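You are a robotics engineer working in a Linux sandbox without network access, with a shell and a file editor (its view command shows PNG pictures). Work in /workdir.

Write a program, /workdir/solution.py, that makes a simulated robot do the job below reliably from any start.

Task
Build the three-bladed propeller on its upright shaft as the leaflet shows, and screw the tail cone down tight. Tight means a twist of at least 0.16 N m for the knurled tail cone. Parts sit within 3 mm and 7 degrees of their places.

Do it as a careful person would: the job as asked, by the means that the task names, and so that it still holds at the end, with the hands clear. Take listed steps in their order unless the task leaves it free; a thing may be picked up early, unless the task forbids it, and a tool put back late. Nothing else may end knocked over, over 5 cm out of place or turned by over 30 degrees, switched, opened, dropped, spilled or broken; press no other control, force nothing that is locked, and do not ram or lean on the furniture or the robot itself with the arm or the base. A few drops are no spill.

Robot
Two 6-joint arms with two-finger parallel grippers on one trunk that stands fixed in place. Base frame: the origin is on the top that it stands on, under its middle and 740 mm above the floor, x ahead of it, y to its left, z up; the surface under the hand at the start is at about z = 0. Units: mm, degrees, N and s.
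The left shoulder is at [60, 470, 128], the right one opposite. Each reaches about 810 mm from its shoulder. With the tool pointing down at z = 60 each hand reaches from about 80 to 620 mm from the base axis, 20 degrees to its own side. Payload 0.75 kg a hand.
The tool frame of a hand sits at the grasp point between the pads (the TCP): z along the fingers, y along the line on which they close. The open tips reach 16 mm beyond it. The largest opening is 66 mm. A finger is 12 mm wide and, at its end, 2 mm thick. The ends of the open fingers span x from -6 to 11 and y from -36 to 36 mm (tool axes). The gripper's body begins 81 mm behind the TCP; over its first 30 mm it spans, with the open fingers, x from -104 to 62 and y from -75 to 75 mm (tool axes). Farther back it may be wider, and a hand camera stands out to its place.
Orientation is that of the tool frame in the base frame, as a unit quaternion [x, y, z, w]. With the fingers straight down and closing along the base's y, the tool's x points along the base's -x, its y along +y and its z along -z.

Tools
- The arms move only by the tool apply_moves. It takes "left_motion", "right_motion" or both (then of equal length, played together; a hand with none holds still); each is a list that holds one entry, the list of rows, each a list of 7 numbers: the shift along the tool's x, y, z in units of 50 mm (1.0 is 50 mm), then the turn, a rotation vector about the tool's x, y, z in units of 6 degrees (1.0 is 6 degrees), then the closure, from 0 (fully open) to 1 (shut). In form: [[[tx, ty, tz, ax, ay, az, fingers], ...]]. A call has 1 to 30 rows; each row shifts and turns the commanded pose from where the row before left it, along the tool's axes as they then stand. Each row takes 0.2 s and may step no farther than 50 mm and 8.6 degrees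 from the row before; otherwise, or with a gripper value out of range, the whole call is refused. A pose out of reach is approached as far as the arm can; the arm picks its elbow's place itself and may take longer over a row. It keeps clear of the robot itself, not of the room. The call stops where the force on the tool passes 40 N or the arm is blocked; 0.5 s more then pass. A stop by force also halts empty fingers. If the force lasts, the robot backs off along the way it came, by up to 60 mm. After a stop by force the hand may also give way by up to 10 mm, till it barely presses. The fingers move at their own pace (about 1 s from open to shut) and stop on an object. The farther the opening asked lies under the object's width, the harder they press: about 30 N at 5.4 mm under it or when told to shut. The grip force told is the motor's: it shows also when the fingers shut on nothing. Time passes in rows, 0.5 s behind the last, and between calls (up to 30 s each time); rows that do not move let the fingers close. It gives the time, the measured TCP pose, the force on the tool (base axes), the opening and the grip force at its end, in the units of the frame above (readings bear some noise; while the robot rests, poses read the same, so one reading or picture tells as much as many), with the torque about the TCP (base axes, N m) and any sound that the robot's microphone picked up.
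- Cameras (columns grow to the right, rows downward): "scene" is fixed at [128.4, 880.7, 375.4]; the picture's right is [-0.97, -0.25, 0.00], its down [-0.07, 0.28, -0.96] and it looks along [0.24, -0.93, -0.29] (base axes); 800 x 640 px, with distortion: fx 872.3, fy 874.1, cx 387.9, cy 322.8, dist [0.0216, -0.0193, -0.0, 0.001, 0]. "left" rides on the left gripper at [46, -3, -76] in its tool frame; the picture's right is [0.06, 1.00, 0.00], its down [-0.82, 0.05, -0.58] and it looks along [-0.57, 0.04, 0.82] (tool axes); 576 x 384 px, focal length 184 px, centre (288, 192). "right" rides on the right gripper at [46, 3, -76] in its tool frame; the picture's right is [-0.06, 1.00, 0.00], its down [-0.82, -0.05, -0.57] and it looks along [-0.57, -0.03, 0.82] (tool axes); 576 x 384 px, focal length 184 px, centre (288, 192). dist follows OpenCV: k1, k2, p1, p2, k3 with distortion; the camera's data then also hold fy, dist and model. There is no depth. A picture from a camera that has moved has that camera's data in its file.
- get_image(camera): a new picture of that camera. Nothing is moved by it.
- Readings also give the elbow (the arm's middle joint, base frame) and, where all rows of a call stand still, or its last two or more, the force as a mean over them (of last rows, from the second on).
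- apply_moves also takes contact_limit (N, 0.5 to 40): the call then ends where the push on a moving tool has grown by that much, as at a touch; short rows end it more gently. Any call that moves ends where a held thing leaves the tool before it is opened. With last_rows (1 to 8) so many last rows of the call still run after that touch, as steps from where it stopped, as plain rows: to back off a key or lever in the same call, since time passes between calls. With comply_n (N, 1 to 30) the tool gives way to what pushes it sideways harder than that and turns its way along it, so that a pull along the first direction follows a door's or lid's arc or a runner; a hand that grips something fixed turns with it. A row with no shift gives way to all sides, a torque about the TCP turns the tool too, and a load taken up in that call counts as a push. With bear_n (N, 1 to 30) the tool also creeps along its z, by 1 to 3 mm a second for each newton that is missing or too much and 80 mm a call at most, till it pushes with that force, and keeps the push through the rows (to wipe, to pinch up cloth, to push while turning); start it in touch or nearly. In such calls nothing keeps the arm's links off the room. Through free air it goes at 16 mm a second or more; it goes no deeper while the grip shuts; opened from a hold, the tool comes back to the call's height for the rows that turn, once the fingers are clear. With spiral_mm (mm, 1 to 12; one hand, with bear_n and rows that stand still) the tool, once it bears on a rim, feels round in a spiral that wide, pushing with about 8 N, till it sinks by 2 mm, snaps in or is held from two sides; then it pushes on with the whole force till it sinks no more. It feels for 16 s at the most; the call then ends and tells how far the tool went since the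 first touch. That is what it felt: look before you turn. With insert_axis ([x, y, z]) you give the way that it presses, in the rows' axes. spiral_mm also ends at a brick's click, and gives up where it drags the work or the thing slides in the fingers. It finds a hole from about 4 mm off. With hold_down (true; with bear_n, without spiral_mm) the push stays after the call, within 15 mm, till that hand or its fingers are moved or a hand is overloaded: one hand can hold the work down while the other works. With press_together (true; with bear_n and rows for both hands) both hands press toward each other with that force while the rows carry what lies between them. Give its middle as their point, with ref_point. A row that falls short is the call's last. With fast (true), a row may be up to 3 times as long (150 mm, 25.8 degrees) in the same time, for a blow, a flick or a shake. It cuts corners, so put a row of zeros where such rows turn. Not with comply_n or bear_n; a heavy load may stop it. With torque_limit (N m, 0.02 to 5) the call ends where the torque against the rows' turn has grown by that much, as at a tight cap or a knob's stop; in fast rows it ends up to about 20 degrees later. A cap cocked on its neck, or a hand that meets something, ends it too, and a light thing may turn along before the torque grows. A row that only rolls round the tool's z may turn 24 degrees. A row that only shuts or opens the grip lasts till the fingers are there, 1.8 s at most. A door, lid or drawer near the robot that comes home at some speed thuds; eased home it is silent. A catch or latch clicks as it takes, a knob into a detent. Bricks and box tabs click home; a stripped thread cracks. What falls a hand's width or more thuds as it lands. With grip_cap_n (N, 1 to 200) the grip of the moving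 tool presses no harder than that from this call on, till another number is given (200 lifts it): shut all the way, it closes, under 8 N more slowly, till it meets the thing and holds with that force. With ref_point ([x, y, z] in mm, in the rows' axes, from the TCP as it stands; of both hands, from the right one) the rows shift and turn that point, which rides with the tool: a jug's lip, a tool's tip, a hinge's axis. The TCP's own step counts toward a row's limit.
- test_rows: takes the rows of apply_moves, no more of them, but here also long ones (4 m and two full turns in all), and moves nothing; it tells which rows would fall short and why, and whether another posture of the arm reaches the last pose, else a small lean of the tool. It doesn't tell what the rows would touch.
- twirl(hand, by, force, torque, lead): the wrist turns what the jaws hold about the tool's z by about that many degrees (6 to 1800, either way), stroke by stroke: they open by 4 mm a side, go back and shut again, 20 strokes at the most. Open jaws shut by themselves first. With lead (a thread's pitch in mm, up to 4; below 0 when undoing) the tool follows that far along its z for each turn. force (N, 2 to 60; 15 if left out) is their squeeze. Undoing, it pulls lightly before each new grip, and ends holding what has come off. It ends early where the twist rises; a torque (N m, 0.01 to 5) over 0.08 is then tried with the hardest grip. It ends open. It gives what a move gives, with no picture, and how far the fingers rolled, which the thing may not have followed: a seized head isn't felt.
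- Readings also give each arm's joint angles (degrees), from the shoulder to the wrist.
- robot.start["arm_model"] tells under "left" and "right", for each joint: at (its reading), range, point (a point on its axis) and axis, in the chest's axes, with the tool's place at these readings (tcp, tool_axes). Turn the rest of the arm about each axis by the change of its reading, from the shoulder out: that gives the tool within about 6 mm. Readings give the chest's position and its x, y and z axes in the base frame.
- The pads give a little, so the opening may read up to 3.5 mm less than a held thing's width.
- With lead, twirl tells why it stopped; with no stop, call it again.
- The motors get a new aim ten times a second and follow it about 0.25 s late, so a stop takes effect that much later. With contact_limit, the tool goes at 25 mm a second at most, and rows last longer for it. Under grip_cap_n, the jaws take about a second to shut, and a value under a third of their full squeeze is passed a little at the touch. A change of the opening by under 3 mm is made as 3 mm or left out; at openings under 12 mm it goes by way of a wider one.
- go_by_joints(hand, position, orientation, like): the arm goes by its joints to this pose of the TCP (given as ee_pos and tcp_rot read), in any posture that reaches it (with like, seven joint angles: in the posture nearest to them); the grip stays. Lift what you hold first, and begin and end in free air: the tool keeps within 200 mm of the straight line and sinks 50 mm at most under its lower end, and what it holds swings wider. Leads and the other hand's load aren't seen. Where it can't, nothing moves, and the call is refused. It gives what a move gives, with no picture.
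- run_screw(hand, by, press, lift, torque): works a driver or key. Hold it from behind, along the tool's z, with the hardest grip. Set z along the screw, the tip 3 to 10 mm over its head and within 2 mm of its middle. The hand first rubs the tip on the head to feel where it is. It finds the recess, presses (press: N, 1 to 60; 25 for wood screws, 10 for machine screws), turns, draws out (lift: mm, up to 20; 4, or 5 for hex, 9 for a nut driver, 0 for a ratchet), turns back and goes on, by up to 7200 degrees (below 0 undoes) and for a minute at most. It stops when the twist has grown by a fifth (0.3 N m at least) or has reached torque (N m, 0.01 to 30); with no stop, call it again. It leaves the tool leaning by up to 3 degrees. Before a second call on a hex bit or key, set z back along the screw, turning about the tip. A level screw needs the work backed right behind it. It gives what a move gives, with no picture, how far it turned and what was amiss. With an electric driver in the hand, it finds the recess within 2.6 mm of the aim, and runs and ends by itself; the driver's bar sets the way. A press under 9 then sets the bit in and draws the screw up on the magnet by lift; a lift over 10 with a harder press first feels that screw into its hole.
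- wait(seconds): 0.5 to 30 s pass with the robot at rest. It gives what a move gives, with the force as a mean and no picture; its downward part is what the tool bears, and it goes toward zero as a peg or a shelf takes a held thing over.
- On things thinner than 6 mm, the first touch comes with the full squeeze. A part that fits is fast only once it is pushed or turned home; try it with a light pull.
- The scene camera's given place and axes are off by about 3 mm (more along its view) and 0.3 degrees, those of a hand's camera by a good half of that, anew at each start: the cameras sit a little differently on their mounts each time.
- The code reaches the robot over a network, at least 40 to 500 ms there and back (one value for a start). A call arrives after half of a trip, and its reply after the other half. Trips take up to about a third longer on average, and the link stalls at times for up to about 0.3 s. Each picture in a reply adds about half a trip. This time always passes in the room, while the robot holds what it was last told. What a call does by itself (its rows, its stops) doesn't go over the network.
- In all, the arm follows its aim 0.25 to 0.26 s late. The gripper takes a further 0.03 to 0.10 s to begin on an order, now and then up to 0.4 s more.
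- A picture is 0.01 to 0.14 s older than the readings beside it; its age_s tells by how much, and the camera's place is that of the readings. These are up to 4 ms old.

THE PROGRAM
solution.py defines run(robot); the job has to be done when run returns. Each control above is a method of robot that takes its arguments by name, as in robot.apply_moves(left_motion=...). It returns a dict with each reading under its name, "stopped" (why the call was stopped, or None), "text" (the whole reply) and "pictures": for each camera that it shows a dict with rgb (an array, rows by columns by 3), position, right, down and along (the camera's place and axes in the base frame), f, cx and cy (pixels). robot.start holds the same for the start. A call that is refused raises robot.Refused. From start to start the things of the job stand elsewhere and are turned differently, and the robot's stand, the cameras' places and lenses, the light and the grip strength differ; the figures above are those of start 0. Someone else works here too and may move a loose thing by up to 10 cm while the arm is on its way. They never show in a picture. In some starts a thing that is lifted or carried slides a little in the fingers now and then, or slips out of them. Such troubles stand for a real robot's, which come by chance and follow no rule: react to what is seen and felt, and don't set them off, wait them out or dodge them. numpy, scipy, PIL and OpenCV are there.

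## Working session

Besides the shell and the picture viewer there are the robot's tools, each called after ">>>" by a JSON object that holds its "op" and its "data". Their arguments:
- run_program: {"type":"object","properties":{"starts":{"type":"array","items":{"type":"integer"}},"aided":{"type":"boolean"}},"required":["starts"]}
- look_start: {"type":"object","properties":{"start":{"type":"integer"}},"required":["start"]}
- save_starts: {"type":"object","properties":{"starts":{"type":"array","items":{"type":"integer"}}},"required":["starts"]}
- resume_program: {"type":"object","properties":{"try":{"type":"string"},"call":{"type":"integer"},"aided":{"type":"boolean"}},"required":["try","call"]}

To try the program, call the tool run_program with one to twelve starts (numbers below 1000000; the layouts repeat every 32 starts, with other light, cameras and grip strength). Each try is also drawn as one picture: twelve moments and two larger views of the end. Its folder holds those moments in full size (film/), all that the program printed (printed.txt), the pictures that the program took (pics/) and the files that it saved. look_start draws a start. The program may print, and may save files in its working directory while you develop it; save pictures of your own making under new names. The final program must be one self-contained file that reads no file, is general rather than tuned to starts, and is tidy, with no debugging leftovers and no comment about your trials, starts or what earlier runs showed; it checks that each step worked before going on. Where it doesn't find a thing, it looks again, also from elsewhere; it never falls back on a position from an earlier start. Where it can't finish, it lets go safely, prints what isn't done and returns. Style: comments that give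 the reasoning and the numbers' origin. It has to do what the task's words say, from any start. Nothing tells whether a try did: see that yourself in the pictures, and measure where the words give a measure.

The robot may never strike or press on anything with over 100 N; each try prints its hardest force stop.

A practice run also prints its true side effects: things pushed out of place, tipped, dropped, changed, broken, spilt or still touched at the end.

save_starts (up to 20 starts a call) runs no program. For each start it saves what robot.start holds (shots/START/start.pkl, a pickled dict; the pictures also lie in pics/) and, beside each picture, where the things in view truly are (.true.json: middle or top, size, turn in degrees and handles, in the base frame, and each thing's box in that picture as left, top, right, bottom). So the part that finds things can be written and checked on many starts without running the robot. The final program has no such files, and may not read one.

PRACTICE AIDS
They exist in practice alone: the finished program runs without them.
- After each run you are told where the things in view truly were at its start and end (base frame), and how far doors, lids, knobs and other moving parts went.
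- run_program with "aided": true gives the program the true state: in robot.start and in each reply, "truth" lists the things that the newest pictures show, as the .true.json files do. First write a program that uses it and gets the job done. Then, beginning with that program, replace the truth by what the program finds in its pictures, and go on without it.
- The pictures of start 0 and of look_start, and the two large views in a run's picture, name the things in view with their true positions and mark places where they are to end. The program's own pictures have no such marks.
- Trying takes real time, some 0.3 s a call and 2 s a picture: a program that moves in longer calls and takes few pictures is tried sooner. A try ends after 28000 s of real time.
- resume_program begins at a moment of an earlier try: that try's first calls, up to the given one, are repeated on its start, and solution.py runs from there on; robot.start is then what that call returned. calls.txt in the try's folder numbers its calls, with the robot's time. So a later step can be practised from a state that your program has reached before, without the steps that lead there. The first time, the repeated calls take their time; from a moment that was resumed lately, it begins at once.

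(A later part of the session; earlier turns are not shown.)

>>> {"op": "run_program", "data": {"starts": [32,33,34,36,39,44,56,58,59,61,62,63]}}

```text
start 32: the program ran to its end; ended at 1115 s after 703 calls; force stops 0; side effects: none; picture: runs/029_start32/film.png
truly, at the start (base frame, mm): flanged stern bearing middle [229.0, 179.0, 26.0], turned 163.0 degrees; red thrust washer middle [270.0, 280.0, 22.0], turned -90.0 degrees; dowelled hub half middle [429.0, 113.0, 23.0], turned 1.0 degrees; propeller vane middle [163.0, -8.0, 6.0], turned -92.0 degrees; propeller vane middle [345.0, -100.0, 18.0], turned -172.0 degrees; propeller vane middle [463.0, -75.0, 17.0], turned 67.0 degrees; toothed hub half middle [360.0, 290.0, 22.0], turned -90.0 degrees; knurled tail cone middle [460.0, 302.0, 26.0], turned 39.0 degrees; yellow duster middle [329.0, 556.0, 13.0], its own corners [[216.0, 480.0, 1.0], [433.0, 486.0, 1.0], [429.0, 641.0, 1.0], [228.0, 640.0, 1.0]], 40% lying open; propeller leaflet middle [620.0, 134.0, 133.0], turned -92.0 degrees; blue shaft block middle [320.0, 75.0, 64.0], turned -90.0 degrees; propeller board middle [345.0, 75.0, 18.0], turned -90.0 degrees
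truly, at the end (base frame, mm): flanged stern bearing middle [321.0, 73.0, 52.0], turned 164.0 degrees; dowelled hub half middle [321.0, 73.0, 81.0], turned 31.0 degrees; propeller vane middle [321.0, 27.0, 85.0], turned -91.0 degrees; propeller vane middle [362.0, 97.0, 85.0], turned 30.0 degrees; propeller vane middle [281.0, 97.0, 85.0], turned 150.0 degrees; toothed hub half middle [321.0, 73.0, 92.0], turned -90.0 degrees; knurled tail cone middle [321.0, 73.0, 122.0], turned 179.0 degrees; yellow duster middle [329.0, 556.0, 13.0], its own corners [[216.0, 480.0, 1.0], [433.0, 486.0, 1.0], [429.0, 641.0, 1.0], [228.0, 640.0, 1.0]], 40% lying open; propeller leaflet middle [620.0, 134.0, 133.0], turned -92.0 degrees; blue shaft block middle [321.0, 73.0, 64.0], turned -90.0 degrees; propeller board middle [346.0, 74.0, 18.0], turned -90.0 degrees
Starting over on a part: the vane hangs askew in the fingers
Starting over on a part: stopped in row 8 (left hand): the held thing left the tool
BUILT

start 33: the program ran to its end; ended at 1196 s after 768 calls; force stops 1, the hardest at 40 N; side effects: none; picture: runs/029_start33/film.png
truly, at the start (base frame, mm): flanged stern bearing middle [183.0, 269.0, 14.0], turned 92.0 degrees; red thrust washer middle [270.0, 230.0, 22.0], turned -90.0 degrees; dowelled hub half middle [396.0, 205.0, 23.0], turned 49.0 degrees; propeller vane middle [206.0, -154.0, 10.0], turned 76.0 degrees; propeller vane middle [343.0, -147.0, 30.0], turned -90.0 degrees; propeller vane middle [448.0, -151.0, 18.0], turned -90.0 degrees; toothed hub half middle [433.0, 110.0, 22.0], turned -109.0 degrees; knurled tail cone middle [458.0, -52.0, 26.0], turned 83.0 degrees; blue shaft block middle [320.0, 25.0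, 64.0], turned -90.0 degrees; propeller board middle [345.0, 25.0, 18.0], turned -90.0 degrees; propeller leaflet middle [612.0, -19.0, 133.0], turned -90.0 degrees; yellow duster middle [328.0, 506.0, 13.0], its own corners [[216.0, 430.0, 1.0], [433.0, 436.0, 1.0], [429.0, 591.0, 1.0], [228.0, 590.0, 1.0]], 40% lying open
truly, at the end (base frame, mm): flanged stern bearing middle [320.0, 25.0, 52.0], turned -67.0 degrees; red thrust washer middle [320.0, 25.0, 68.0], turned -101.0 degrees; dowelled hub half middle [161.0, 38.0, 11.0], turned -23.0 degrees; propeller vane middle [254.0, 13.0, 34.0], turned -167.0 degrees; propeller vane middle [216.0, 44.0, 14.0], turned -143.0 degrees; propeller vane middle [448.0, -151.0, 18.0], turned -90.0 degrees; toothed hub half middle [433.0, 110.0, 22.0], turned -109.0 degrees; knurled tail cone middle [458.0, -52.0, 26.0], turned 83.0 degrees; yellow duster middle [328.0, 506.0, 13.0], its own corners [[216.0, 430.0, 1.0], [433.0, 436.0, 1.0], [429.0, 591.0, 1.0], [228.0, 590.0, 1.0]], 40% lying open; red tape gun middle [344.0, 779.0, 29.0], turned 10.0 degrees; propeller leaflet middle [612.0, -19.0, 133.0], turned -90.0 degrees; blue shaft block middle [320.0, 25.0, 64.0], turned -90.0 degrees
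Starting over on a part: stopped in row 3 (right hand): the force on the tool passed its limit at 40 N (the readings are from after the stop)
Starting over on a part: stopped in row 9 (right hand): the held thing left the tool
Starting over on a part: a vane has come off the stack
Starting over on a part: a vane has come off the stack
Starting over on a part: a vane has come off the stack
Starting over on a part: a vane has come off the stack
ENOUGH

start 34: the program ran to its end; ended at 891 s after 569 calls; force stops 0; side effects: none; picture: runs/029_start34/film.png
truly, at the start (base frame, mm): flanged stern bearing middle [162.0, 211.0, 19.0], turned 43.0 degrees; red thrust washer middle [220.0, 130.0, 22.0], turned -90.0 degrees; dowelled hub half middle [315.0, 126.0, 23.0], turned 71.0 degrees; propeller vane middle [161.0, -304.0, 11.0], turned -71.0 degrees; propeller vane middle [212.0, 64.0, 18.0], turned 176.0 degrees; propeller vane middle [407.0, -185.0, 17.0], turned -6.0 degrees; toothed hub half middle [405.0, 39.0, 22.0], turned -65.0 degrees; knurled tail cone middle [448.0, -154.0, 14.0], turned -25.0 degrees; blue shaft block middle [270.0, -75.0, 64.0], turned -90.0 degrees; propeller board middle [295.0, -75.0, 18.0], turned -90.0 degrees; propeller leaflet middle [573.0, -56.0, 133.0], turned -92.0 degrees; yellow duster middle [279.0, 406.0, 13.0], its own corners [[166.0, 330.0, 1.0], [383.0, 336.0, 1.0], [379.0, 491.0, 1.0], [178.0, 490.0, 1.0]], 40% lying open
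truly, at the end (base frame, mm): flanged stern bearing middle [270.0, -74.0, 52.0], turned 174.0 degrees; red thrust washer middle [270.0, -74.0, 68.0], turned -67.0 degrees; dowelled hub half middle [270.0, -74.0, 81.0], turned -88.0 degrees; propeller vane middle [272.0, -121.0, 85.0], turned -89.0 degrees; propeller vane middle [229.0, -52.0, 85.0], turned 152.0 degrees; propeller vane middle [310.0, -49.0, 85.0], turned 31.0 degrees; toothed hub half middle [270.0, -74.0, 92.0], turned -87.0 degrees; knurled tail cone middle [270.0, -74.0, 122.0], turned -96.0 degrees; yellow duster middle [279.0, 406.0, 13.0], its own corners [[166.0, 330.0, 1.0], [383.0, 336.0, 1.0], [379.0, 491.0, 1.0], [178.0, 490.0, 1.0]], 40% lying open; propeller leaflet middle [573.0, -56.0, 133.0], turned -92.0 degrees; propeller board middle [295.0, -74.0, 18.0], turned -90.0 degrees; blue shaft block middle [270.0, -74.0, 64.0], turned -90.0 degrees
BUILT

start 36: the program ran to its end; ended at 1102 s after 567 calls; force stops 0; side effects: none; picture: runs/029_start36/film.png
truly, at the start (base frame, mm): flanged stern bearing middle [258.0, 209.0, 20.0], turned -8.0 degrees; red thrust washer middle [220.0, 130.0, 22.0], turned -90.0 degrees; dowelled hub half middle [435.0, -79.0, 18.0], turned -107.0 degrees; propeller vane middle [131.0, -184.0, 6.0], turned -25.0 degrees; propeller vane middle [151.0, 111.0, 13.0], turned 173.0 degrees; propeller vane middle [373.0, -247.0, 30.0], turned -90.0 degrees; toothed hub half middle [392.0, 91.0, 22.0], turned 12.0 degrees; knurled tail cone middle [369.0, -161.0, 26.0], turned 125.0 degrees; blue shaft block middle [270.0, -75.0, 64.0], turned -90.0 degrees; propeller board middle [295.0, -75.0, 18.0], turned -90.0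 degrees; propeller leaflet middle [578.0, -105.0, 133.0], turned -90.0 degrees; yellow duster middle [278.0, 406.0, 13.0], its own corners [[166.0, 330.0, 1.0], [383.0, 336.0, 1.0], [379.0, 491.0, 1.0], [178.0, 490.0, 1.0]], 40% lying open
truly, at the end (base frame, mm): flanged stern bearing middle [270.0, -74.0, 52.0], turned -138.0 degrees; dowelled hub half middle [270.0, -74.0, 81.0], turned -89.0 degrees; propeller vane middle [271.0, -121.0, 85.0], turned -89.0 degrees; propeller vane middle [229.0, -51.0, 85.0], turned 150.0 degrees; propeller vane middle [311.0, -50.0, 85.0], turned 30.0 degrees; toothed hub half middle [270.0, -74.0, 92.0], turned -89.0 degrees; knurled tail cone middle [270.0, -74.0, 122.0], turned 176.0 degrees; yellow duster middle [278.0, 406.0, 13.0], its own corners [[166.0, 330.0, 1.0], [383.0, 336.0, 1.0], [379.0, 491.0, 1.0], [178.0, 490.0, 1.0]], 40% lying open; propeller leaflet middle [578.0, -105.0, 133.0], turned -90.0 degrees; red tape gun middle [294.0, 679.0, 29.0], turned 10.0 degrees; propeller board middle [295.0, -74.0, 18.0], turned -90.0 degrees; blue shaft block middle [270.0, -74.0, 64.0], turned -90.0 degrees
BUILT

start 39: the program ran to its end; ended at 863 s after 543 calls; force stops 0; side effects: none; picture: runs/029_start39/film.png
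truly, at the start (base frame, mm): flanged stern bearing middle [349.0, 305.0, 26.0], turned -47.0 degrees; red thrust washer middle [270.0, 280.0, 22.0], turned -90.0 degrees; dowelled hub half middle [420.0, 119.0, 23.0], turned -2.0 degrees; propeller vane middle [204.0, -167.0, 13.0], turned -140.0 degrees; propeller vane middle [345.0, -118.0, 18.0], turned 75.0 degrees; propeller vane middle [347.0, -30.0, 18.0], turned -176.0 degrees; toothed hub half middle [485.0, 46.0, 18.0], turned -72.0 degrees; knurled tail cone middle [427.0, 255.0, 26.0], turned -65.0 degrees; blue shaft block middle [320.0, 75.0, 64.0], turned -90.0 degrees; propeller board middle [345.0, 75.0, 18.0], turned -90.0 degrees; propeller leaflet middle [630.0, 63.0, 133.0], turned -90.0 degrees; yellow duster middle [329.0, 556.0, 13.0], its own corners [[216.0, 480.0, 1.0], [433.0, 486.0, 1.0], [429.0, 641.0, 1.0], [228.0, 640.0, 1.0]], 40% lying open
truly, at the end (base frame, mm): flanged stern bearing middle [321.0, 75.0, 52.0], turned -68.0 degrees; dowelled hub half middle [321.0, 75.0, 81.0], turned 31.0 degrees; propeller vane middle [361.0, 99.0, 85.0], turned 31.0 degrees; propeller vane middle [322.0, 28.0, 85.0], turned -88.0 degrees; propeller vane middle [280.0, 98.0, 85.0], turned 151.0 degrees; toothed hub half middle [321.0, 75.0, 92.0], turned -90.0 degrees; knurled tail cone middle [321.0, 75.0, 122.0], turned -80.0 degrees; yellow duster middle [329.0, 556.0, 13.0], its own corners [[216.0, 480.0, 1.0], [433.0, 486.0, 1.0], [429.0, 641.0, 1.0], [228.0, 640.0, 1.0]], 40% lying open; blue shaft block middle [321.0, 75.0, 64.0], turned -90.0 degrees; propeller board middle [346.0, 75.0, 18.0], turned -90.0 degrees; propeller leaflet middle [630.0, 63.0, 133.0], turned -90.0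 degrees
Starting over on a part: the toothed half has moved
BUILT

start 44: the program ran to its end; ended at 1179 s after 723 calls; force stops 0; side effects: none; picture: runs/029_start44/film.png
truly, at the start (base frame, mm): flanged stern bearing middle [396.0, 208.0, 26.0], turned -147.0 degrees; red thrust washer middle [270.0, 180.0, 22.0], turned -90.0 degrees; dowelled hub half middle [421.0, 42.0, 23.0], turned 76.0 degrees; propeller vane middle [216.0, -238.0, 14.0], turned -38.0 degrees; propeller vane middle [342.0, -204.0, 18.0], turned -52.0 degrees; propeller vane middle [486.0, -167.0, 10.0], turned -106.0 degrees; toothed hub half middle [478.0, -50.0, 20.0], turned -162.0 degrees; knurled tail cone middle [407.0, 151.0, 26.0], turned -166.0 degrees; blue shaft block middle [320.0, -25.0, 64.0], turned -90.0 degrees; propeller board middle [345.0, -25.0, 18.0], turned -90.0 degrees; propeller leaflet middle [628.0, -28.0, 133.0], turned -90.0 degrees; yellow duster middle [328.0, 456.0, 13.0], its own corners [[216.0, 380.0, 1.0], [433.0, 386.0, 1.0], [429.0, 541.0, 1.0], [228.0, 540.0, 1.0]], 40% lying open
truly, at the end (base frame, mm): flanged stern bearing middle [320.0, -26.0, 52.0], turned -175.0 degrees; red thrust washer middle [321.0, -27.0, 68.0], turned -23.0 degrees; dowelled hub half middle [320.0, -27.0, 81.0], turned 148.0 degrees; propeller vane middle [319.0, -74.0, 85.0], turned -92.0 degrees; propeller vane middle [362.0, -5.0, 85.0], turned 27.0 degrees; propeller vane middle [281.0, -2.0, 85.0], turned 148.0 degrees; toothed hub half middle [320.0, -27.0, 92.0], turned 147.0 degrees; knurled tail cone middle [321.0, -27.0, 122.0], turned -64.0 degrees; propeller leaflet middle [628.0, -28.0, 133.0], turned -90.0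 degrees; blue shaft block middle [321.0, -27.0, 64.0], turned -91.0 degrees; propeller board middle [345.0, -25.0, 18.0], turned -90.0 degrees
Starting over on a part: stopped in row 6 (right hand): the held thing left the tool
Starting over on a part: stopped in row 9 (right hand): the held thing left the tool
Starting over on a part: stopped in row 7 (right hand): the held thing left the tool
BUILT

start 56: the program ran to its end; ended at 968 s after 580 calls; force stops 0; side effects: none; picture: runs/029_start56/film.png
truly, at the start (base frame, mm): flanged stern bearing middle [276.0, 130.0, 26.0], turned 73.0 degrees; red thrust washer middle [270.0, 230.0, 22.0], turned -90.0 degrees; dowelled hub half middle [360.0, 155.0, 29.0], turned -90.0 degrees; propeller vane middle [250.0, -143.0, 18.0], turned -48.0 degrees; propeller vane middle [343.0, -147.0, 30.0], turned -90.0 degrees; propeller vane middle [415.0, 48.0, 18.0], turned 96.0 degrees; toothed hub half middle [437.0, 221.0, 22.0], turned -37.0 degrees; knurled tail cone middle [454.0, 137.0, 26.0], turned 165.0 degrees; blue shaft block middle [320.0, 25.0, 64.0], turned -90.0 degrees; propeller board middle [345.0, 25.0, 18.0], turned -90.0 degrees; propeller leaflet middle [616.0, 14.0, 133.0], turned -91.0 degrees; yellow duster middle [328.0, 506.0, 13.0], its own corners [[216.0, 430.0, 1.0], [433.0, 436.0, 1.0], [429.0, 591.0, 1.0], [228.0, 590.0, 1.0]], 40% lying open
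truly, at the end (base frame, mm): flanged stern bearing middle [321.0, 24.0, 52.0], turned 73.0 degrees; red thrust washer middle [321.0, 24.0, 68.0], turned -107.0 degrees; dowelled hub half middle [321.0, 24.0, 81.0], turned -92.0 degrees; propeller vane middle [362.0, 46.0, 85.0], turned 29.0 degrees; propeller vane middle [320.0, -23.0, 85.0], turned -91.0 degrees; propeller vane middle [281.0, 48.0, 85.0], turned 148.0 degrees; toothed hub half middle [321.0, 24.0, 92.0], turned -91.0 degrees; knurled tail cone middle [321.0, 24.0, 122.0], turned 155.0 degrees; yellow duster middle [328.0, 506.0, 13.0], its own corners [[216.0, 430.0, 1.0], [433.0, 436.0, 1.0], [429.0, 591.0, 1.0], [228.0, 590.0, 1.0]], 40% lying open; red tape gun middle [344.0, 779.0, 29.0], turned 10.0 degrees; blue shaft block middle [321.0, 24.0, 64.0], turned -90.0 degrees
BUILT

start 58: the program ran to its end; ended at 925 s after 580 calls; force stops 0; side effects: none; picture: runs/029_start58/film.png
truly, at the start (base frame, mm): flanged stern bearing middle [381.0, 229.0, 14.0], turned 177.0 degrees; red thrust washer middle [220.0, 130.0, 22.0], turned -90.0 degrees; dowelled hub half middle [410.0, -22.0, 23.0], turned 12.0 degrees; propeller vane middle [185.0, -255.0, 18.0], turned 99.0 degrees; propeller vane middle [293.0, -247.0, 30.0], turned -90.0 degrees; propeller vane middle [373.0, -247.0, 30.0], turned -90.0 degrees; toothed hub half middle [310.0, 140.0, 22.0], turned -90.0 degrees; knurled tail cone middle [394.0, -153.0, 26.0], turned -102.0 degrees; blue shaft block middle [270.0, -75.0, 64.0], turned -90.0 degrees; propeller board middle [295.0, -75.0, 18.0], turned -90.0 degrees; propeller leaflet middle [560.0, -76.0, 133.0], turned -91.0 degrees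; yellow duster middle [278.0, 406.0, 13.0], its own corners [[166.0, 330.0, 1.0], [383.0, 336.0, 1.0], [379.0, 491.0, 1.0], [178.0, 490.0, 1.0]], 40% lying open
truly, at the end (base frame, mm): flanged stern bearing middle [270.0, -74.0, 52.0], turned 107.0 degrees; red thrust washer middle [270.0, -74.0, 68.0], turned 44.0 degrees; dowelled hub half middle [270.0, -74.0, 81.0], turned 29.0 degrees; propeller vane middle [230.0, -50.0, 85.0], turned 150.0 degrees; propeller vane middle [311.0, -51.0, 85.0], turned 29.0 degrees; propeller vane middle [270.0, -121.0, 85.0], turned -91.0 degrees; toothed hub half middle [270.0, -74.0, 92.0], turned 30.0 degrees; knurled tail cone middle [270.0, -74.0, 122.0], turned 24.0 degrees; yellow duster middle [278.0, 406.0, 13.0], its own corners [[166.0, 330.0, 1.0], [383.0, 336.0, 1.0], [379.0, 491.0, 1.0], [178.0, 490.0, 1.0]], 40% lying open; red tape gun middle [294.0, 679.0, 29.0], turned 10.0 degrees; propeller leaflet middle [560.0, -76.0, 133.0], turned -91.0 degrees; propeller board middle [295.0, -74.0, 18.0], turned -90.0 degrees; blue shaft block middle [270.0, -74.0, 64.0], turned -90.0 degrees
BUILT

start 59: the program ran to its end; ended at 1326 s after 797 calls; force stops 0; side effects: none; picture: runs/029_start59/film.png
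truly, at the start (base frame, mm): flanged stern bearing middle [198.0, 361.0, 14.0], turned -111.0 degrees; red thrust washer middle [270.0, 280.0, 22.0], turned -90.0 degrees; dowelled hub half middle [438.0, -10.0, 23.0], turned -168.0 degrees; propeller vane middle [212.0, 107.0, 11.0], turned -77.0 degrees; propeller vane middle [309.0, -74.0, 18.0], turned 139.0 degrees; propeller vane middle [403.0, -140.0, 18.0], turned 76.0 degrees; toothed hub half middle [436.0, 107.0, 22.0], turned -116.0 degrees; knurled tail cone middle [394.0, 276.0, 26.0], turned 99.0 degrees; blue shaft block middle [320.0, 75.0, 64.0], turned -90.0 degrees; propeller board middle [345.0, 75.0, 18.0], turned -90.0 degrees; propeller leaflet middle [609.0, -42.0, 133.0], turned -91.0 degrees; yellow duster middle [329.0, 556.0, 13.0], its own corners [[216.0, 480.0, 1.0], [433.0, 486.0, 1.0], [429.0, 641.0, 1.0], [228.0, 640.0, 1.0]], 40% lying open
truly, at the end (base frame, mm): dowelled hub half middle [321.0, 75.0, 81.0], turned -89.0 degrees; propeller vane middle [322.0, 28.0, 85.0], turned -88.0 degrees; propeller vane middle [279.0, 98.0, 85.0], turned 151.0 degrees; propeller vane middle [361.0, 100.0, 85.0], turned 31.0 degrees; toothed hub half middle [321.0, 75.0, 92.0], turned -89.0 degrees; knurled tail cone middle [320.0, 76.0, 122.0], turned -133.0 degrees; yellow duster middle [329.0, 556.0, 13.0], its own corners [[216.0, 480.0, 1.0], [433.0, 486.0, 1.0], [429.0, 641.0, 1.0], [228.0, 640.0, 1.0]], 40% lying open; blue shaft block middle [320.0, 76.0, 64.0], turned -90.0 degrees; propeller board middle [345.0, 75.0, 18.0], turned -90.0 degrees; propeller leaflet middle [609.0, -42.0, 133.0], turned -91.0 degrees
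Starting over on a part: stopped in row 6 (left hand): the held thing left the tool
Starting over on a part: stopped in row 9 (left hand): the held thing left the tool
BUILT

start 61: the program ran to its end; ended at 1320 s after 714 calls; force stops 0; side effects: none; picture: runs/029_start61/film.png
truly, at the start (base frame, mm): flanged stern bearing middle [297.0, 127.0, 26.0], turned 116.0 degrees; red thrust washer middle [270.0, 180.0, 22.0], turned -90.0 degrees; dowelled hub half middle [360.0, 105.0, 29.0], turned -90.0 degrees; propeller vane middle [187.0, -137.0, 6.0], turned 91.0 degrees; propeller vane middle [345.0, -225.0, 18.0], turned -42.0 degrees; propeller vane middle [453.0, 15.0, 18.0], turned 120.0 degrees; toothed hub half middle [409.0, 202.0, 22.0], turned -68.0 degrees; knurled tail cone middle [429.0, -123.0, 26.0], turned -69.0 degrees; blue shaft block middle [320.0, -25.0, 64.0], turned -90.0 degrees; propeller board middle [345.0, -25.0, 18.0], turned -90.0 degrees; propeller leaflet middle [628.0, 7.0, 133.0], turned -91.0 degrees; yellow duster middle [328.0, 456.0, 13.0], its own corners [[216.0, 380.0, 1.0], [433.0, 386.0, 1.0], [429.0, 541.0, 1.0], [228.0, 540.0, 1.0]], 40% lying open
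truly, at the end (base frame, mm): flanged stern bearing middle [320.0, -24.0, 52.0], turned 115.0 degrees; dowelled hub half middle [320.0, -24.0, 81.0], turned -89.0 degrees; propeller vane middle [361.0, 0.0, 85.0], turned 31.0 degrees; propeller vane middle [321.0, -71.0, 85.0], turned -89.0 degrees; propeller vane middle [279.0, -1.0, 85.0], turned 151.0 degrees; toothed hub half middle [320.0, -24.0, 92.0], turned -89.0 degrees; knurled tail cone middle [320.0, -24.0, 122.0], turned 156.0 degrees; blue shaft block middle [320.0, -24.0, 64.0], turned -90.0 degrees; propeller board middle [345.0, -24.0, 18.0], turned -90.0 degrees
Starting over on a part: stopped in row 9 (right hand): the held thing left the tool
Starting over on a part: stopped in row 7 (right hand): the held thing left the tool
Starting over on a part: stopped in row 8 (right hand): the held thing left the tool
BUILT

start 62: the program ran to its end; ended at 1057 s after 662 calls; force stops 0; side effects: none; picture: runs/029_start62/film.png
truly, at the start (base frame, mm): flanged stern bearing middle [185.0, 319.0, 14.0], turned -71.0 degrees; red thrust washer middle [270.0, 280.0, 22.0], turned -90.0 degrees; dowelled hub half middle [426.0, -7.0, 23.0], turned -59.0 degrees; propeller vane middle [216.0, -87.0, 14.0], turned -106.0 degrees; propeller vane middle [343.0, -97.0, 30.0], turned -90.0 degrees; propeller vane middle [418.0, -129.0, 18.0], turned 1.0 degrees; toothed hub half middle [360.0, 290.0, 22.0], turned -90.0 degrees; knurled tail cone middle [511.0, 130.0, 14.0], turned -40.0 degrees; blue shaft block middle [320.0, 75.0, 64.0], turned -90.0 degrees; propeller board middle [345.0, 75.0, 18.0], turned -90.0 degrees; propeller leaflet middle [623.0, 78.0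, 133.0], turned -91.0 degrees; yellow duster middle [329.0, 556.0, 13.0], its own corners [[216.0, 480.0, 1.0], [433.0, 486.0, 1.0], [429.0, 641.0, 1.0], [228.0, 640.0, 1.0]], 40% lying open
truly, at the end (base frame, mm): flanged stern bearing middle [320.0, 74.0, 52.0], turned -121.0 degrees; dowelled hub half middle [320.0, 74.0, 81.0], turned -91.0 degrees; propeller vane middle [319.0, 27.0, 85.0], turned -91.0 degrees; propeller vane middle [280.0, 98.0, 85.0], turned 149.0 degrees; propeller vane middle [361.0, 97.0, 85.0], turned 30.0 degrees; toothed hub half middle [320.0, 74.0, 92.0], turned -91.0 degrees; knurled tail cone middle [320.0, 74.0, 122.0], turned -63.0 degrees; yellow duster middle [329.0, 556.0, 13.0], its own corners [[216.0, 480.0, 1.0], [433.0, 486.0, 1.0], [429.0, 641.0, 1.0], [228.0, 640.0, 1.0]], 40% lying open; propeller leaflet middle [623.0, 78.0, 133.0], turned -91.0 degrees; blue shaft block middle [320.0, 74.0, 64.0], turned -90.0 degrees; propeller board middle [345.0, 74.0, 18.0], turned -90.0 degrees
Starting over on a part: stopped in row 6 (left hand): the held thing left the tool
Starting over on a part: stopped in row 8 (left hand): the held thing left the tool
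BUILT

start 63: the program ran to its end; ended at 966 s after 494 calls; force stops 0; side effects: none; picture: runs/029_start63/film.png
truly, at the start (base frame, mm): flanged stern bearing middle [241.0, 211.0, 20.0], turned -1.0 degrees; red thrust washer middle [220.0, 130.0, 22.0], turned -90.0 degrees; dowelled hub half middle [313.0, 116.0, 23.0], turned -74.0 degrees; propeller vane middle [107.0, -6.0, 6.0], turned -174.0 degrees; propeller vane middle [268.0, -199.0, 18.0], turned -165.0 degrees; propeller vane middle [375.0, -304.0, 18.0], turned -29.0 degrees; toothed hub half middle [412.0, 36.0, 22.0], turned -76.0 degrees; knurled tail cone middle [374.0, 112.0, 26.0], turned -146.0 degrees; blue shaft block middle [270.0, -75.0, 64.0], turned -90.0 degrees; propeller board middle [295.0, -75.0, 18.0], turned -90.0 degrees; propeller leaflet middle [575.0, -7.0, 133.0], turned -89.0 degrees; yellow duster middle [278.0, 406.0, 13.0], its own corners [[166.0, 330.0, 1.0], [383.0, 336.0, 1.0], [379.0, 491.0, 1.0], [178.0, 490.0, 1.0]], 40% lying open
truly, at the end (base frame, mm): flanged stern bearing middle [270.0, -75.0, 52.0], turned -112.0 degrees; red thrust washer middle [270.0, -75.0, 68.0], turned 62.0 degrees; dowelled hub half middle [270.0, -75.0, 81.0], turned -90.0 degrees; propeller vane middle [229.0, -52.0, 85.0], turned 151.0 degrees; propeller vane middle [271.0, -122.0, 85.0], turned -89.0 degrees; propeller vane middle [311.0, -52.0, 85.0], turned 30.0 degrees; toothed hub half middle [270.0, -75.0, 92.0], turned -90.0 degrees; knurled tail cone middle [270.0, -75.0, 122.0], turned 31.0 degrees; yellow duster middle [278.0, 406.0, 13.0], its own corners [[166.0, 330.0, 1.0], [383.0, 336.0, 1.0], [379.0, 491.0, 1.0],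 [178.0, 490.0, 1.0]], 40% lying open; blue shaft block middle [270.0, -75.0, 64.0], turned -90.0 degrees; propeller board middle [295.0, -75.0, 18.0], turned -90.0 degrees; propeller leaflet middle [575.0, -7.0, 133.0], turned -89.0 degrees
BUILT
```

```bash
cd /workdir && ls runs | tail -30 && wc -l src/*.py
```

```text
027_start28
027_start3
027_start5
027_start6
027_start8
027_start9
028_start11
028_start13
028_start14
028_start15
028_start16
028_start17
028_start18
028_start19
028_start20
028_start21
028_start22
028_start23
029_start32
029_start33
029_start34
029_start36
029_start39
029_start44
029_start56
029_start58
029_start59
029_start61
029_start62
029_start63
   285 src/a_geom.py
   343 src/b_vision.py
   361 src/c_arm.py
   208 src/d_bench.py
   231 src/d_plan.py
   272 src/e_job.py
   144 src/f_work.py
   403 src/g_build.py
  2247 total
```

```bash
cd /workdir && cat src/g_build.py
```

```text
# -------------------------------------------------------------------------- assembling

SEAT_HEIGHTS = {'bearing': 38, 'washer': 66, 'dowelled half': 70, 'vane': 84.8,
                'toothed half': 82, 'cone': 103}
MOUTHS = {'vane': -6.8, 'toothed half': 10}  # where a bore begins, if not at the origin
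DOWEL_TOP = 89.4
SHAFT_STEP = 99  # where the thread ends and the shaft widens
HUB = ('dowelled half', 'vane', 'toothed half')
HEADING = -90  # the leaflet's view from above has one blade along the board, to the right
ON_STACK = .42  # of its edges, a part on the stack shows over 0.55, an absent one 0.25
STROKE = 150  # the wrist rolls this far to either side
PITCH = 1.25  # of the cone's thread
TWIST = .22  # N m: the 0.16 asked, and a third more for what rubs
SURELY_TIGHT = .25  # as read at rest, when the wrist's own friction shows by up to 0.09


def entry(kind):
    """How high over its seat a part is when its bore meets the shaft's or dowel's end."""
    top = DOWEL_TOP if kind == 'vane' else SHAFT_TOP
    return top - SEAT_HEIGHTS[kind] - MOUTHS.get(kind, 0)


def heading_of(pose):
    return np.arctan2(pose[1, 0], pose[0, 0]) / DEG


def within_third(angle):
    """The hub looks the same after a third of a turn."""
    return (angle + 60) % 120 - 60


class Builder(Handler):
    """Puts the parts on the shaft and checks how they sit."""

    def __init__(self, robot):
        super().__init__(robot)
        self.heading = HEADING  # of the hub, which turns freely till the cone is tight

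    @property
    def askew(self):
        return abs(within_third(self.heading - HEADING))

    def about_shaft(self, angle):
        return self.bench.board @ turn(2, angle) @ invert(self.bench.board)

    def seats(self, kind, taken=None):
        """The poses in which the next part of this kind may go on the shaft."""
        seat = self.bench.board @ shift(z=SEAT_HEIGHTS[kind]) @ turn(2, self.heading)
        if kind != 'vane':
            return [seat]
        taken = [p for p in self.bench.stack if p.kind == kind] if taken is None else taken
        return [s for s in seat @ THIRDS @ shift(DOWEL_CIRCLE)
                if all(length((s - p.pose)[:2, 3]) > 10 for p in taken)]

    def look_at_stack(self, count):
        return self.look_at(carry(self.bench.board, (0, 0, SHAFT_TOP - 10)), count)

    def follow_hub(self, views, spins=(0,)):
        """Measures how far the hub has turned, trying from each of the spins; returns that."""
        hub = [p for p in self.bench.stack if p.kind in HUB and p.in_hand is None]
        if not hub:
            return 0
        held = [(arm.load.shape, arm.pose @ arm.load.in_hand) for arm in self.arms if arm.load]
        about = carry(self.bench.board, (0, 0, SEAT_HEIGHTS['vane']))

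        def fitted(spin, views, blurs, hiding):
            shapes = [(p.shape, self.about_shaft(spin) @ p.pose) for p in hub]
            targets = [Target(view, *own, None, held + [s for s in shapes if hiding and s is not own])
                       for view in views for own in shapes]
            step, share, _ = fit(targets, about, spread(.3, .3, .5, .3, .3, 3), blurs)
            return share, spin + step[5]

        spin = max(fitted(spin, views[:1], (4, 2.5, 1.5), False) for spin in spins)[1]
        spin = fitted(spin, views, (2, 1.3, 1), True)[1]
        self.heading += spin
        for part in hub:
            part.pose = self.about_shaft(spin) @ part.pose
        return spin

    def find_on_stack(self, views, kind, seat):
        """The share of edges and the pose of the best fit of a part at or over this seat."""
        others = [(STEELWORK, self.bench.board)] + [
            (p.shape, p.pose) for p in self.bench.stack if p.kind != kind]

        def fitted(height, spin):
            return refine(views, kind, shift(z=height) @ seat @ turn(2, spin),
                          spread(.4, .4, 2, 3, 3, 5), (2.5, 1.5, 1, .7), others)[::-1]

        share, pose = fitted(0, 0)
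        if share < .75:
            share, pose = best_of(fitted(height, 0) for height in np.arange(0, entry(kind), 4))
        # A toothed half that is down has the heading of the hub.
        if kind == 'dowelled half' or kind == 'toothed half' and gap(seat, pose)[2] > 5:
            height = gap(seat, pose)[2]
            share, pose = best_of(fitted(height, spin) for spin in range(-60, 60, 10))
        return share, pose

    def check_stack(self, views, kind):
        """Lists the parts of this kind that are truly on the stack, and whether they are home."""
        self.follow_hub(views, range(-60, 60, 6))
        self.bench.parts = [p for p in self.bench.parts if not (p.fitted and p.kind == kind)]
        for seat in self.seats(kind):
            share, pose = self.find_on_stack(views, kind, seat)
            if share > ON_STACK:
                part = Part(kind, pose, share)
                part.fitted = True
                # A vane droops by 6 degrees till the toothed half clamps it.
                tilt = angle_between(pose[:3, 2], UP) - 5 * (kind == 'vane')
                part.home = gap(seat, pose)[2] < 3 and tilt < 6 and kind != 'cone'
                if kind == 'dowelled half':
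                    self.heading = heading_of(invert(self.bench.board) @ pose)
                if kind == 'toothed half':
                    part.home &= self.askew < 3.5
                self.bench.parts.append(part)

    def choose_seat(self, arm):
        part = arm.load
        costs, places = rate_seats(self.bench, arm, part, self.seats(part.kind),
                                   invert(part.in_hand)[None])
        if not np.isfinite(costs[0]):
            raise Trouble(f'the {part.kind} sits too much askew in the fingers')
        return places[0]

    @staticmethod
    def miss(arm, seat):
        """The step from the seat to the held part, at the mouth of its bore."""
        return gap(seat, arm.pose @ arm.load.in_hand, (0, 0, MOUTHS.get(arm.load.kind, 0)))

    def line_up(self, arm, seat, height):
        """Holds the part this high over its seat; returns the seat as it now stands."""
        part = arm.load
        mouth = (0, 0, MOUTHS.get(part.kind, 0))
        for _ in range(4):
            arm.settle(shift(z=height) @ seat @ invert(part.in_hand),
                       carry(part.in_hand, mouth), height=2)
            view = self.gauge(arm)
            if part.kind in HUB:
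                seat = self.about_shaft(self.follow_hub([view])) @ seat
            miss = self.miss(arm, seat)
            if length(miss[:2]) < .8 and length(miss[3:5]) < 2.5:
                break
        return seat

    def start_on(self, arm):
        """Gets the held part's bore over the end of the shaft or dowel; returns its seat."""
        part = arm.load
        top = entry(part.kind)
        # The cone slips on by only 4 mm before its thread begins.
        entered = top - (2 if part.kind == 'cone' else 4)
        for attempt in range(4):
            for _ in range(3):  # on the way the part may shift, and another seat be better
                seat = self.choose_seat(arm)
                over = shift(z=SHAFT_TOP + 20 - seat[2, 3]) @ seat @ invert(part.in_hand)
                step = gap(arm.pose, over)
                if length(step[:2]) < 12 and length(step[3:]) < 20:
                    break
                self.rise(arm)
                self.go(arm, over)
                self.gauge(arm)
            arm.line(shift(z=top + 8) @ seat @ invert(part.in_hand), 5)
            seat = self.line_up(arm, seat, top + 5.5)
            for _ in range(6):
                arm.sink(.5)
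                if self.miss(arm, seat)[2] < entered - 1:
                    break
            if attempt and self.miss(arm, seat)[2] > entered:
                arm.feel_for_hole()
            self.gauge(arm)
            miss = self.miss(arm, seat)
            if miss[2] < entered and length(miss[:2]) < 2.2:
                part.fitted, part.pose = True, seat
                return seat
            arm.ease()
            arm.lift(max(top + 12 - miss[2], 8))
        raise Trouble(f'the {part.kind} does not go on')

    def lower(self, arm, seat, height):
        """Aims the held part 4 mm under this height over its seat, which is as hard as it
        can be pushed without sliding in the fingers. Returns whether it got there."""
        arm.line(shift(z=height - 4) @ seat @ invert(arm.load.in_hand), 3, free=False)
        for _ in range(2):
            if self.miss(arm, seat)[2] > height + 2:
                arm.wiggle()
                arm.sink(.4)
        self.gauge(arm)
        return self.miss(arm, seat)[2] < height + 3

    def mesh_teeth(self, arm, seat):
        """Lowers the toothed half till its teeth, 10 mm long, are between the roots. The
        hub would turn along under it, so it is lifted to try a little to either side."""
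        for offset in (0, 1.5, -1.5, 3, -3, 5, -5):
            if self.lower(arm, seat @ turn(2, offset), 2):
                return seat @ turn(2, offset)
            arm.line(shift(z=14) @ seat @ invert(arm.load.in_hand), 3, free=False)
            seat = self.about_shaft(self.follow_hub([self.gauge(arm)], (0, -6, 6))) @ seat
        return seat

    def push_home(self, arm, seat):
        """Slides the held part down to its seat. If it stays caught at the shaft's step,
        that is because the hand leans on it; it slips down when the fingers open."""
        part = arm.load
        step = SHAFT_STEP - seat[2, 3]
        if part.kind == 'toothed half':
            seat = self.mesh_teeth(arm, seat)
        if (part.kind in ('vane', 'toothed half') or self.miss(arm, seat)[2] < step - 4
                or self.lower(arm, seat, step - 5)):
            self.lower(arm, seat, 0)
        if part.kind == 'toothed half' and self.miss(arm, seat)[2] < 5:
            for _ in range(3):  # the teeth now carry the whole hub round
                self.follow_hub([self.look(arm)], (0, -6, 6, -12, 12))
                error = within_third(HEADING - self.heading)
                if abs(error) < 1.5:
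                    break
                arm.line(self.about_shaft(error) @ arm.pose, free=False)
        self.let_go(arm, 3.5 if part.kind == 'toothed half' else SPARE)

    def retake(self, part):
        """Brings an open hand round a part on the stack; returns the arm and the seat."""
        kind, ways = part.kind, GRIPS[part.kind]
        costs, places = zip(*(rate_seats(self.bench, arm, part, [part.pose]) for arm in self.arms))
        costs = np.array(costs) + ways.costs
        which, grip = np.unravel_index(costs.argmin(), costs.shape)
        if not np.isfinite(costs.min()):
            raise Trouble(f'no way to get at the {kind} on the shaft')
        arm, part.pose = self.arms[which], places[which][grip]
        goal = part.pose @ ways.poses[grip]
        self.make_way(arm)
        arm.grip(ways.half + (3.5 if kind == 'toothed half' else SPARE))
        self.go(arm, shift(z=SHAFT_TOP + 55 - goal[2, 3]) @ goal)
        self.look(arm)
        for height in (20, 0):
            arm.line(shift(z=height) @ goal, 5)
            self.look(arm)
        arm.settle(goal, across=1, height=1, rounds=5)
        seats = np.concatenate([s @ ways.symmetries for s in self.seats(kind, ())])
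        return arm, min(seats, key=lambda seat: length(gap(seat, part.pose)))

    def find_cone(self, arm, part):
        """The height of the cone over its seat, seen from the open hand around it."""
        seat = self.seats('cone')[0]
        view = self.look(arm)
        part.pose, part.score = refine([view], 'cone', shift(z=gap(seat, part.pose)[2]) @ seat,
                                       spread(.3, .3, 3, .5, .5, .1))
        if part.score < .35:
            raise Trouble('the cone is not on the shaft')
        self.follow_hub([view], (0, -6, 6))
        if self.askew > 5:
            raise Trouble('the hub has turned')
        return gap(seat, part.pose)[2]

    @staticmethod
    def snug(arm):
        """Turns the held cone on degree by degree; returns the twist that it took. With
        a weak grip the pads slip, and hold best once in some 15 degrees."""
        twists = [0, 0]
        while len(twists) < 32 and twists[-2] < SURELY_TIGHT + .07:
            arm.send([arm.aim @ turn(2, 1)] * 3)
            twists = sorted([*twists, arm.twist])
        return twists[-2]  # the highest reading may be noise

    def screw(self, arm, part):
        """Turns the cone down, stroke by stroke, and then tight."""
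        seat = self.seats('cone')[0]

        def around(height):
            """Upright round the knurled band, the fingertips 3 mm over its lower edge."""
            return (shift(*seat[:3, 3]) @ shift(z=height + 3 + TIP)
                    @ turn(2, heading_of(arm.pose @ DOWN)) @ DOWN)

        arm.settle(around(gap(seat, part.pose)[2]), across=1.5)
        stopped, binds, snugs, heights = False, 0, 0, [np.inf] * 2
        for stroke in range(24):  # nine would do
            arm.roll(-STROKE)
            height = self.find_cone(arm, part)
            heights.append(height)
            arm.settle(around(height), across=.9, height=1.2, rounds=4)
            self.take_hold(arm, part)
            # Heights read up to 2 mm too much. If the pads slip, no twist stops the stroke.
            if height < 4 and (stopped or heights[-3] - height < .6):
                # Each further try asks a little less, for the grip may be too weak.
                part.home = self.snug(arm) > max(SURELY_TIGHT - .02 * snugs, .2)
                snugs += 1
            if not part.home:
                if height > entry('cone') - 6:  # a light push, till the thread has caught
                    arm.sink(min(.8 + .3 * stroke, 2))
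                start = arm.joints[5]
                stopped = arm.roll(STROKE, 3 if stopped else 10, torque_limit=TWIST)
                turned = arm.joints[5] - start
                if stopped and turned < 15 and height > 4:  # the thread is crossed
                    binds += 1
                    arm.roll(-STROKE - 15, 5)
                height -= PITCH * turned / 360
            self.let_go(arm, 5)
            part.pose = shift(z=height) @ seat
            if part.home:
                return
            if binds > 3:
                break
        raise Trouble('the cone does not come tight')

    def advance(self, kind):
        """Takes one step toward having another part of this kind home."""
        part = next((p for p in self.bench.stack if p.kind == kind and not p.home), None)
        if part is not None:
            arm, seat = self.retake(part)
            if kind != 'cone':
                self.take_hold(arm, part)
        else:
            arm = self.fetch(kind)
            if arm is None:
                return
            part, seat = arm.load, self.start_on(arm)
            if kind == 'cone':
                self.let_go(arm, 5)
        count = len(self.bench.stack)
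        if kind == 'cone':
            self.screw(arm, part)
        else:
            self.push_home(arm, seat)
            part.pose = seat
        self.rise(arm)
        views = self.look_at_stack(1)
        if kind == 'cone':
            self.follow_hub(views, (0, -6, 6))
        else:
            self.check_stack(views, kind)
        if len(self.bench.stack) < count:
            raise Trouble(f'a {kind} has come off the stack')

    def fetch(self, kind):
        """Picks up a loose part. Returns the arm if that can seat it; if not, the part is
        set down in a better place or attitude."""
        planners = [Planner(self.bench, self.arms, part, self.seats(kind))
                    for part in self.bench.parts if part.kind == kind and not part.fitted]
        if not planners:
            raise Trouble(f'no {kind} is to be seen')
        plan, planner = min(((p.pick(self.arms), p) for p in planners), key=lambda p: p[0].cost)
        if not np.isfinite(plan.cost):  # from afar it may only have looked that way
            self.sight(plan.part, self.look_at(plan.part.middle, 3))
            plan = planner.pick(self.arms)
        if not np.isfinite(plan.cost):
            raise Trouble(f'no way to take the {kind}')
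        if not self.pick(planner, plan.arm):
            return None
        rest = planner.rest(plan.arm)
        if rest is None:
            return plan.arm
        self.set_down(plan.arm, rest)
        return None

    def recover(self, kind, number):
        """Frees the hands after a step has failed, and finds out how things stand."""
        for arm in self.arms:
            self.withdraw(arm)
        self.check_stack(self.look_at_stack(2), kind)
        for part in self.bench.stack:
            if part.kind == 'toothed half' and self.askew > 3.5:
                part.home = False  # it is taken once more, to turn the hub back
        if sum(p.kind == kind for p in self.bench.stack) < STOCK[kind]:
            self.survey(number)

    def remaining(self):
        return [kind for kind, count in STOCK.items()
                if sum(p.kind == kind and p.home for p in self.bench.parts) < count]

    def build(self):
        """Works through the leaflet. A part gets ten tries, setting it down included."""
        tries, surveys = dict.fromkeys(STOCK, 0), dict.fromkeys(STOCK, 0)
        troubled = False
        while self.remaining():
            kind = self.remaining()[0]
            tries[kind] += 1
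            if tries[kind] > 12 + 2 * STOCK[kind]:
                raise Trouble(f'too many tries for the {kind}')
            try:
                if troubled:
                    surveys[kind] += 1
                    self.recover(kind, surveys[kind] - 1)
                    troubled = False
                if kind in self.remaining():
                    self.advance(kind)
            except Trouble as trouble:
                print('Starting over on a part:', trouble)
                troubled = True

    def stand_clear(self):
        for arm in self.arms:
            try:
                self.withdraw(arm)
                self.park(arm)
            except Trouble as trouble:
                print(f'The {arm.side} hand is not clear:', trouble)


def run(robot):
    builder = Builder(robot)
    try:
        builder.first_survey()
        builder.build()
        print('The propeller is built and its tail cone is tight.')
    except Trouble as trouble:
        print(f'Given up: {trouble}. Not done:', ', '.join(builder.remaining()))
    builder.stand_clear()
```

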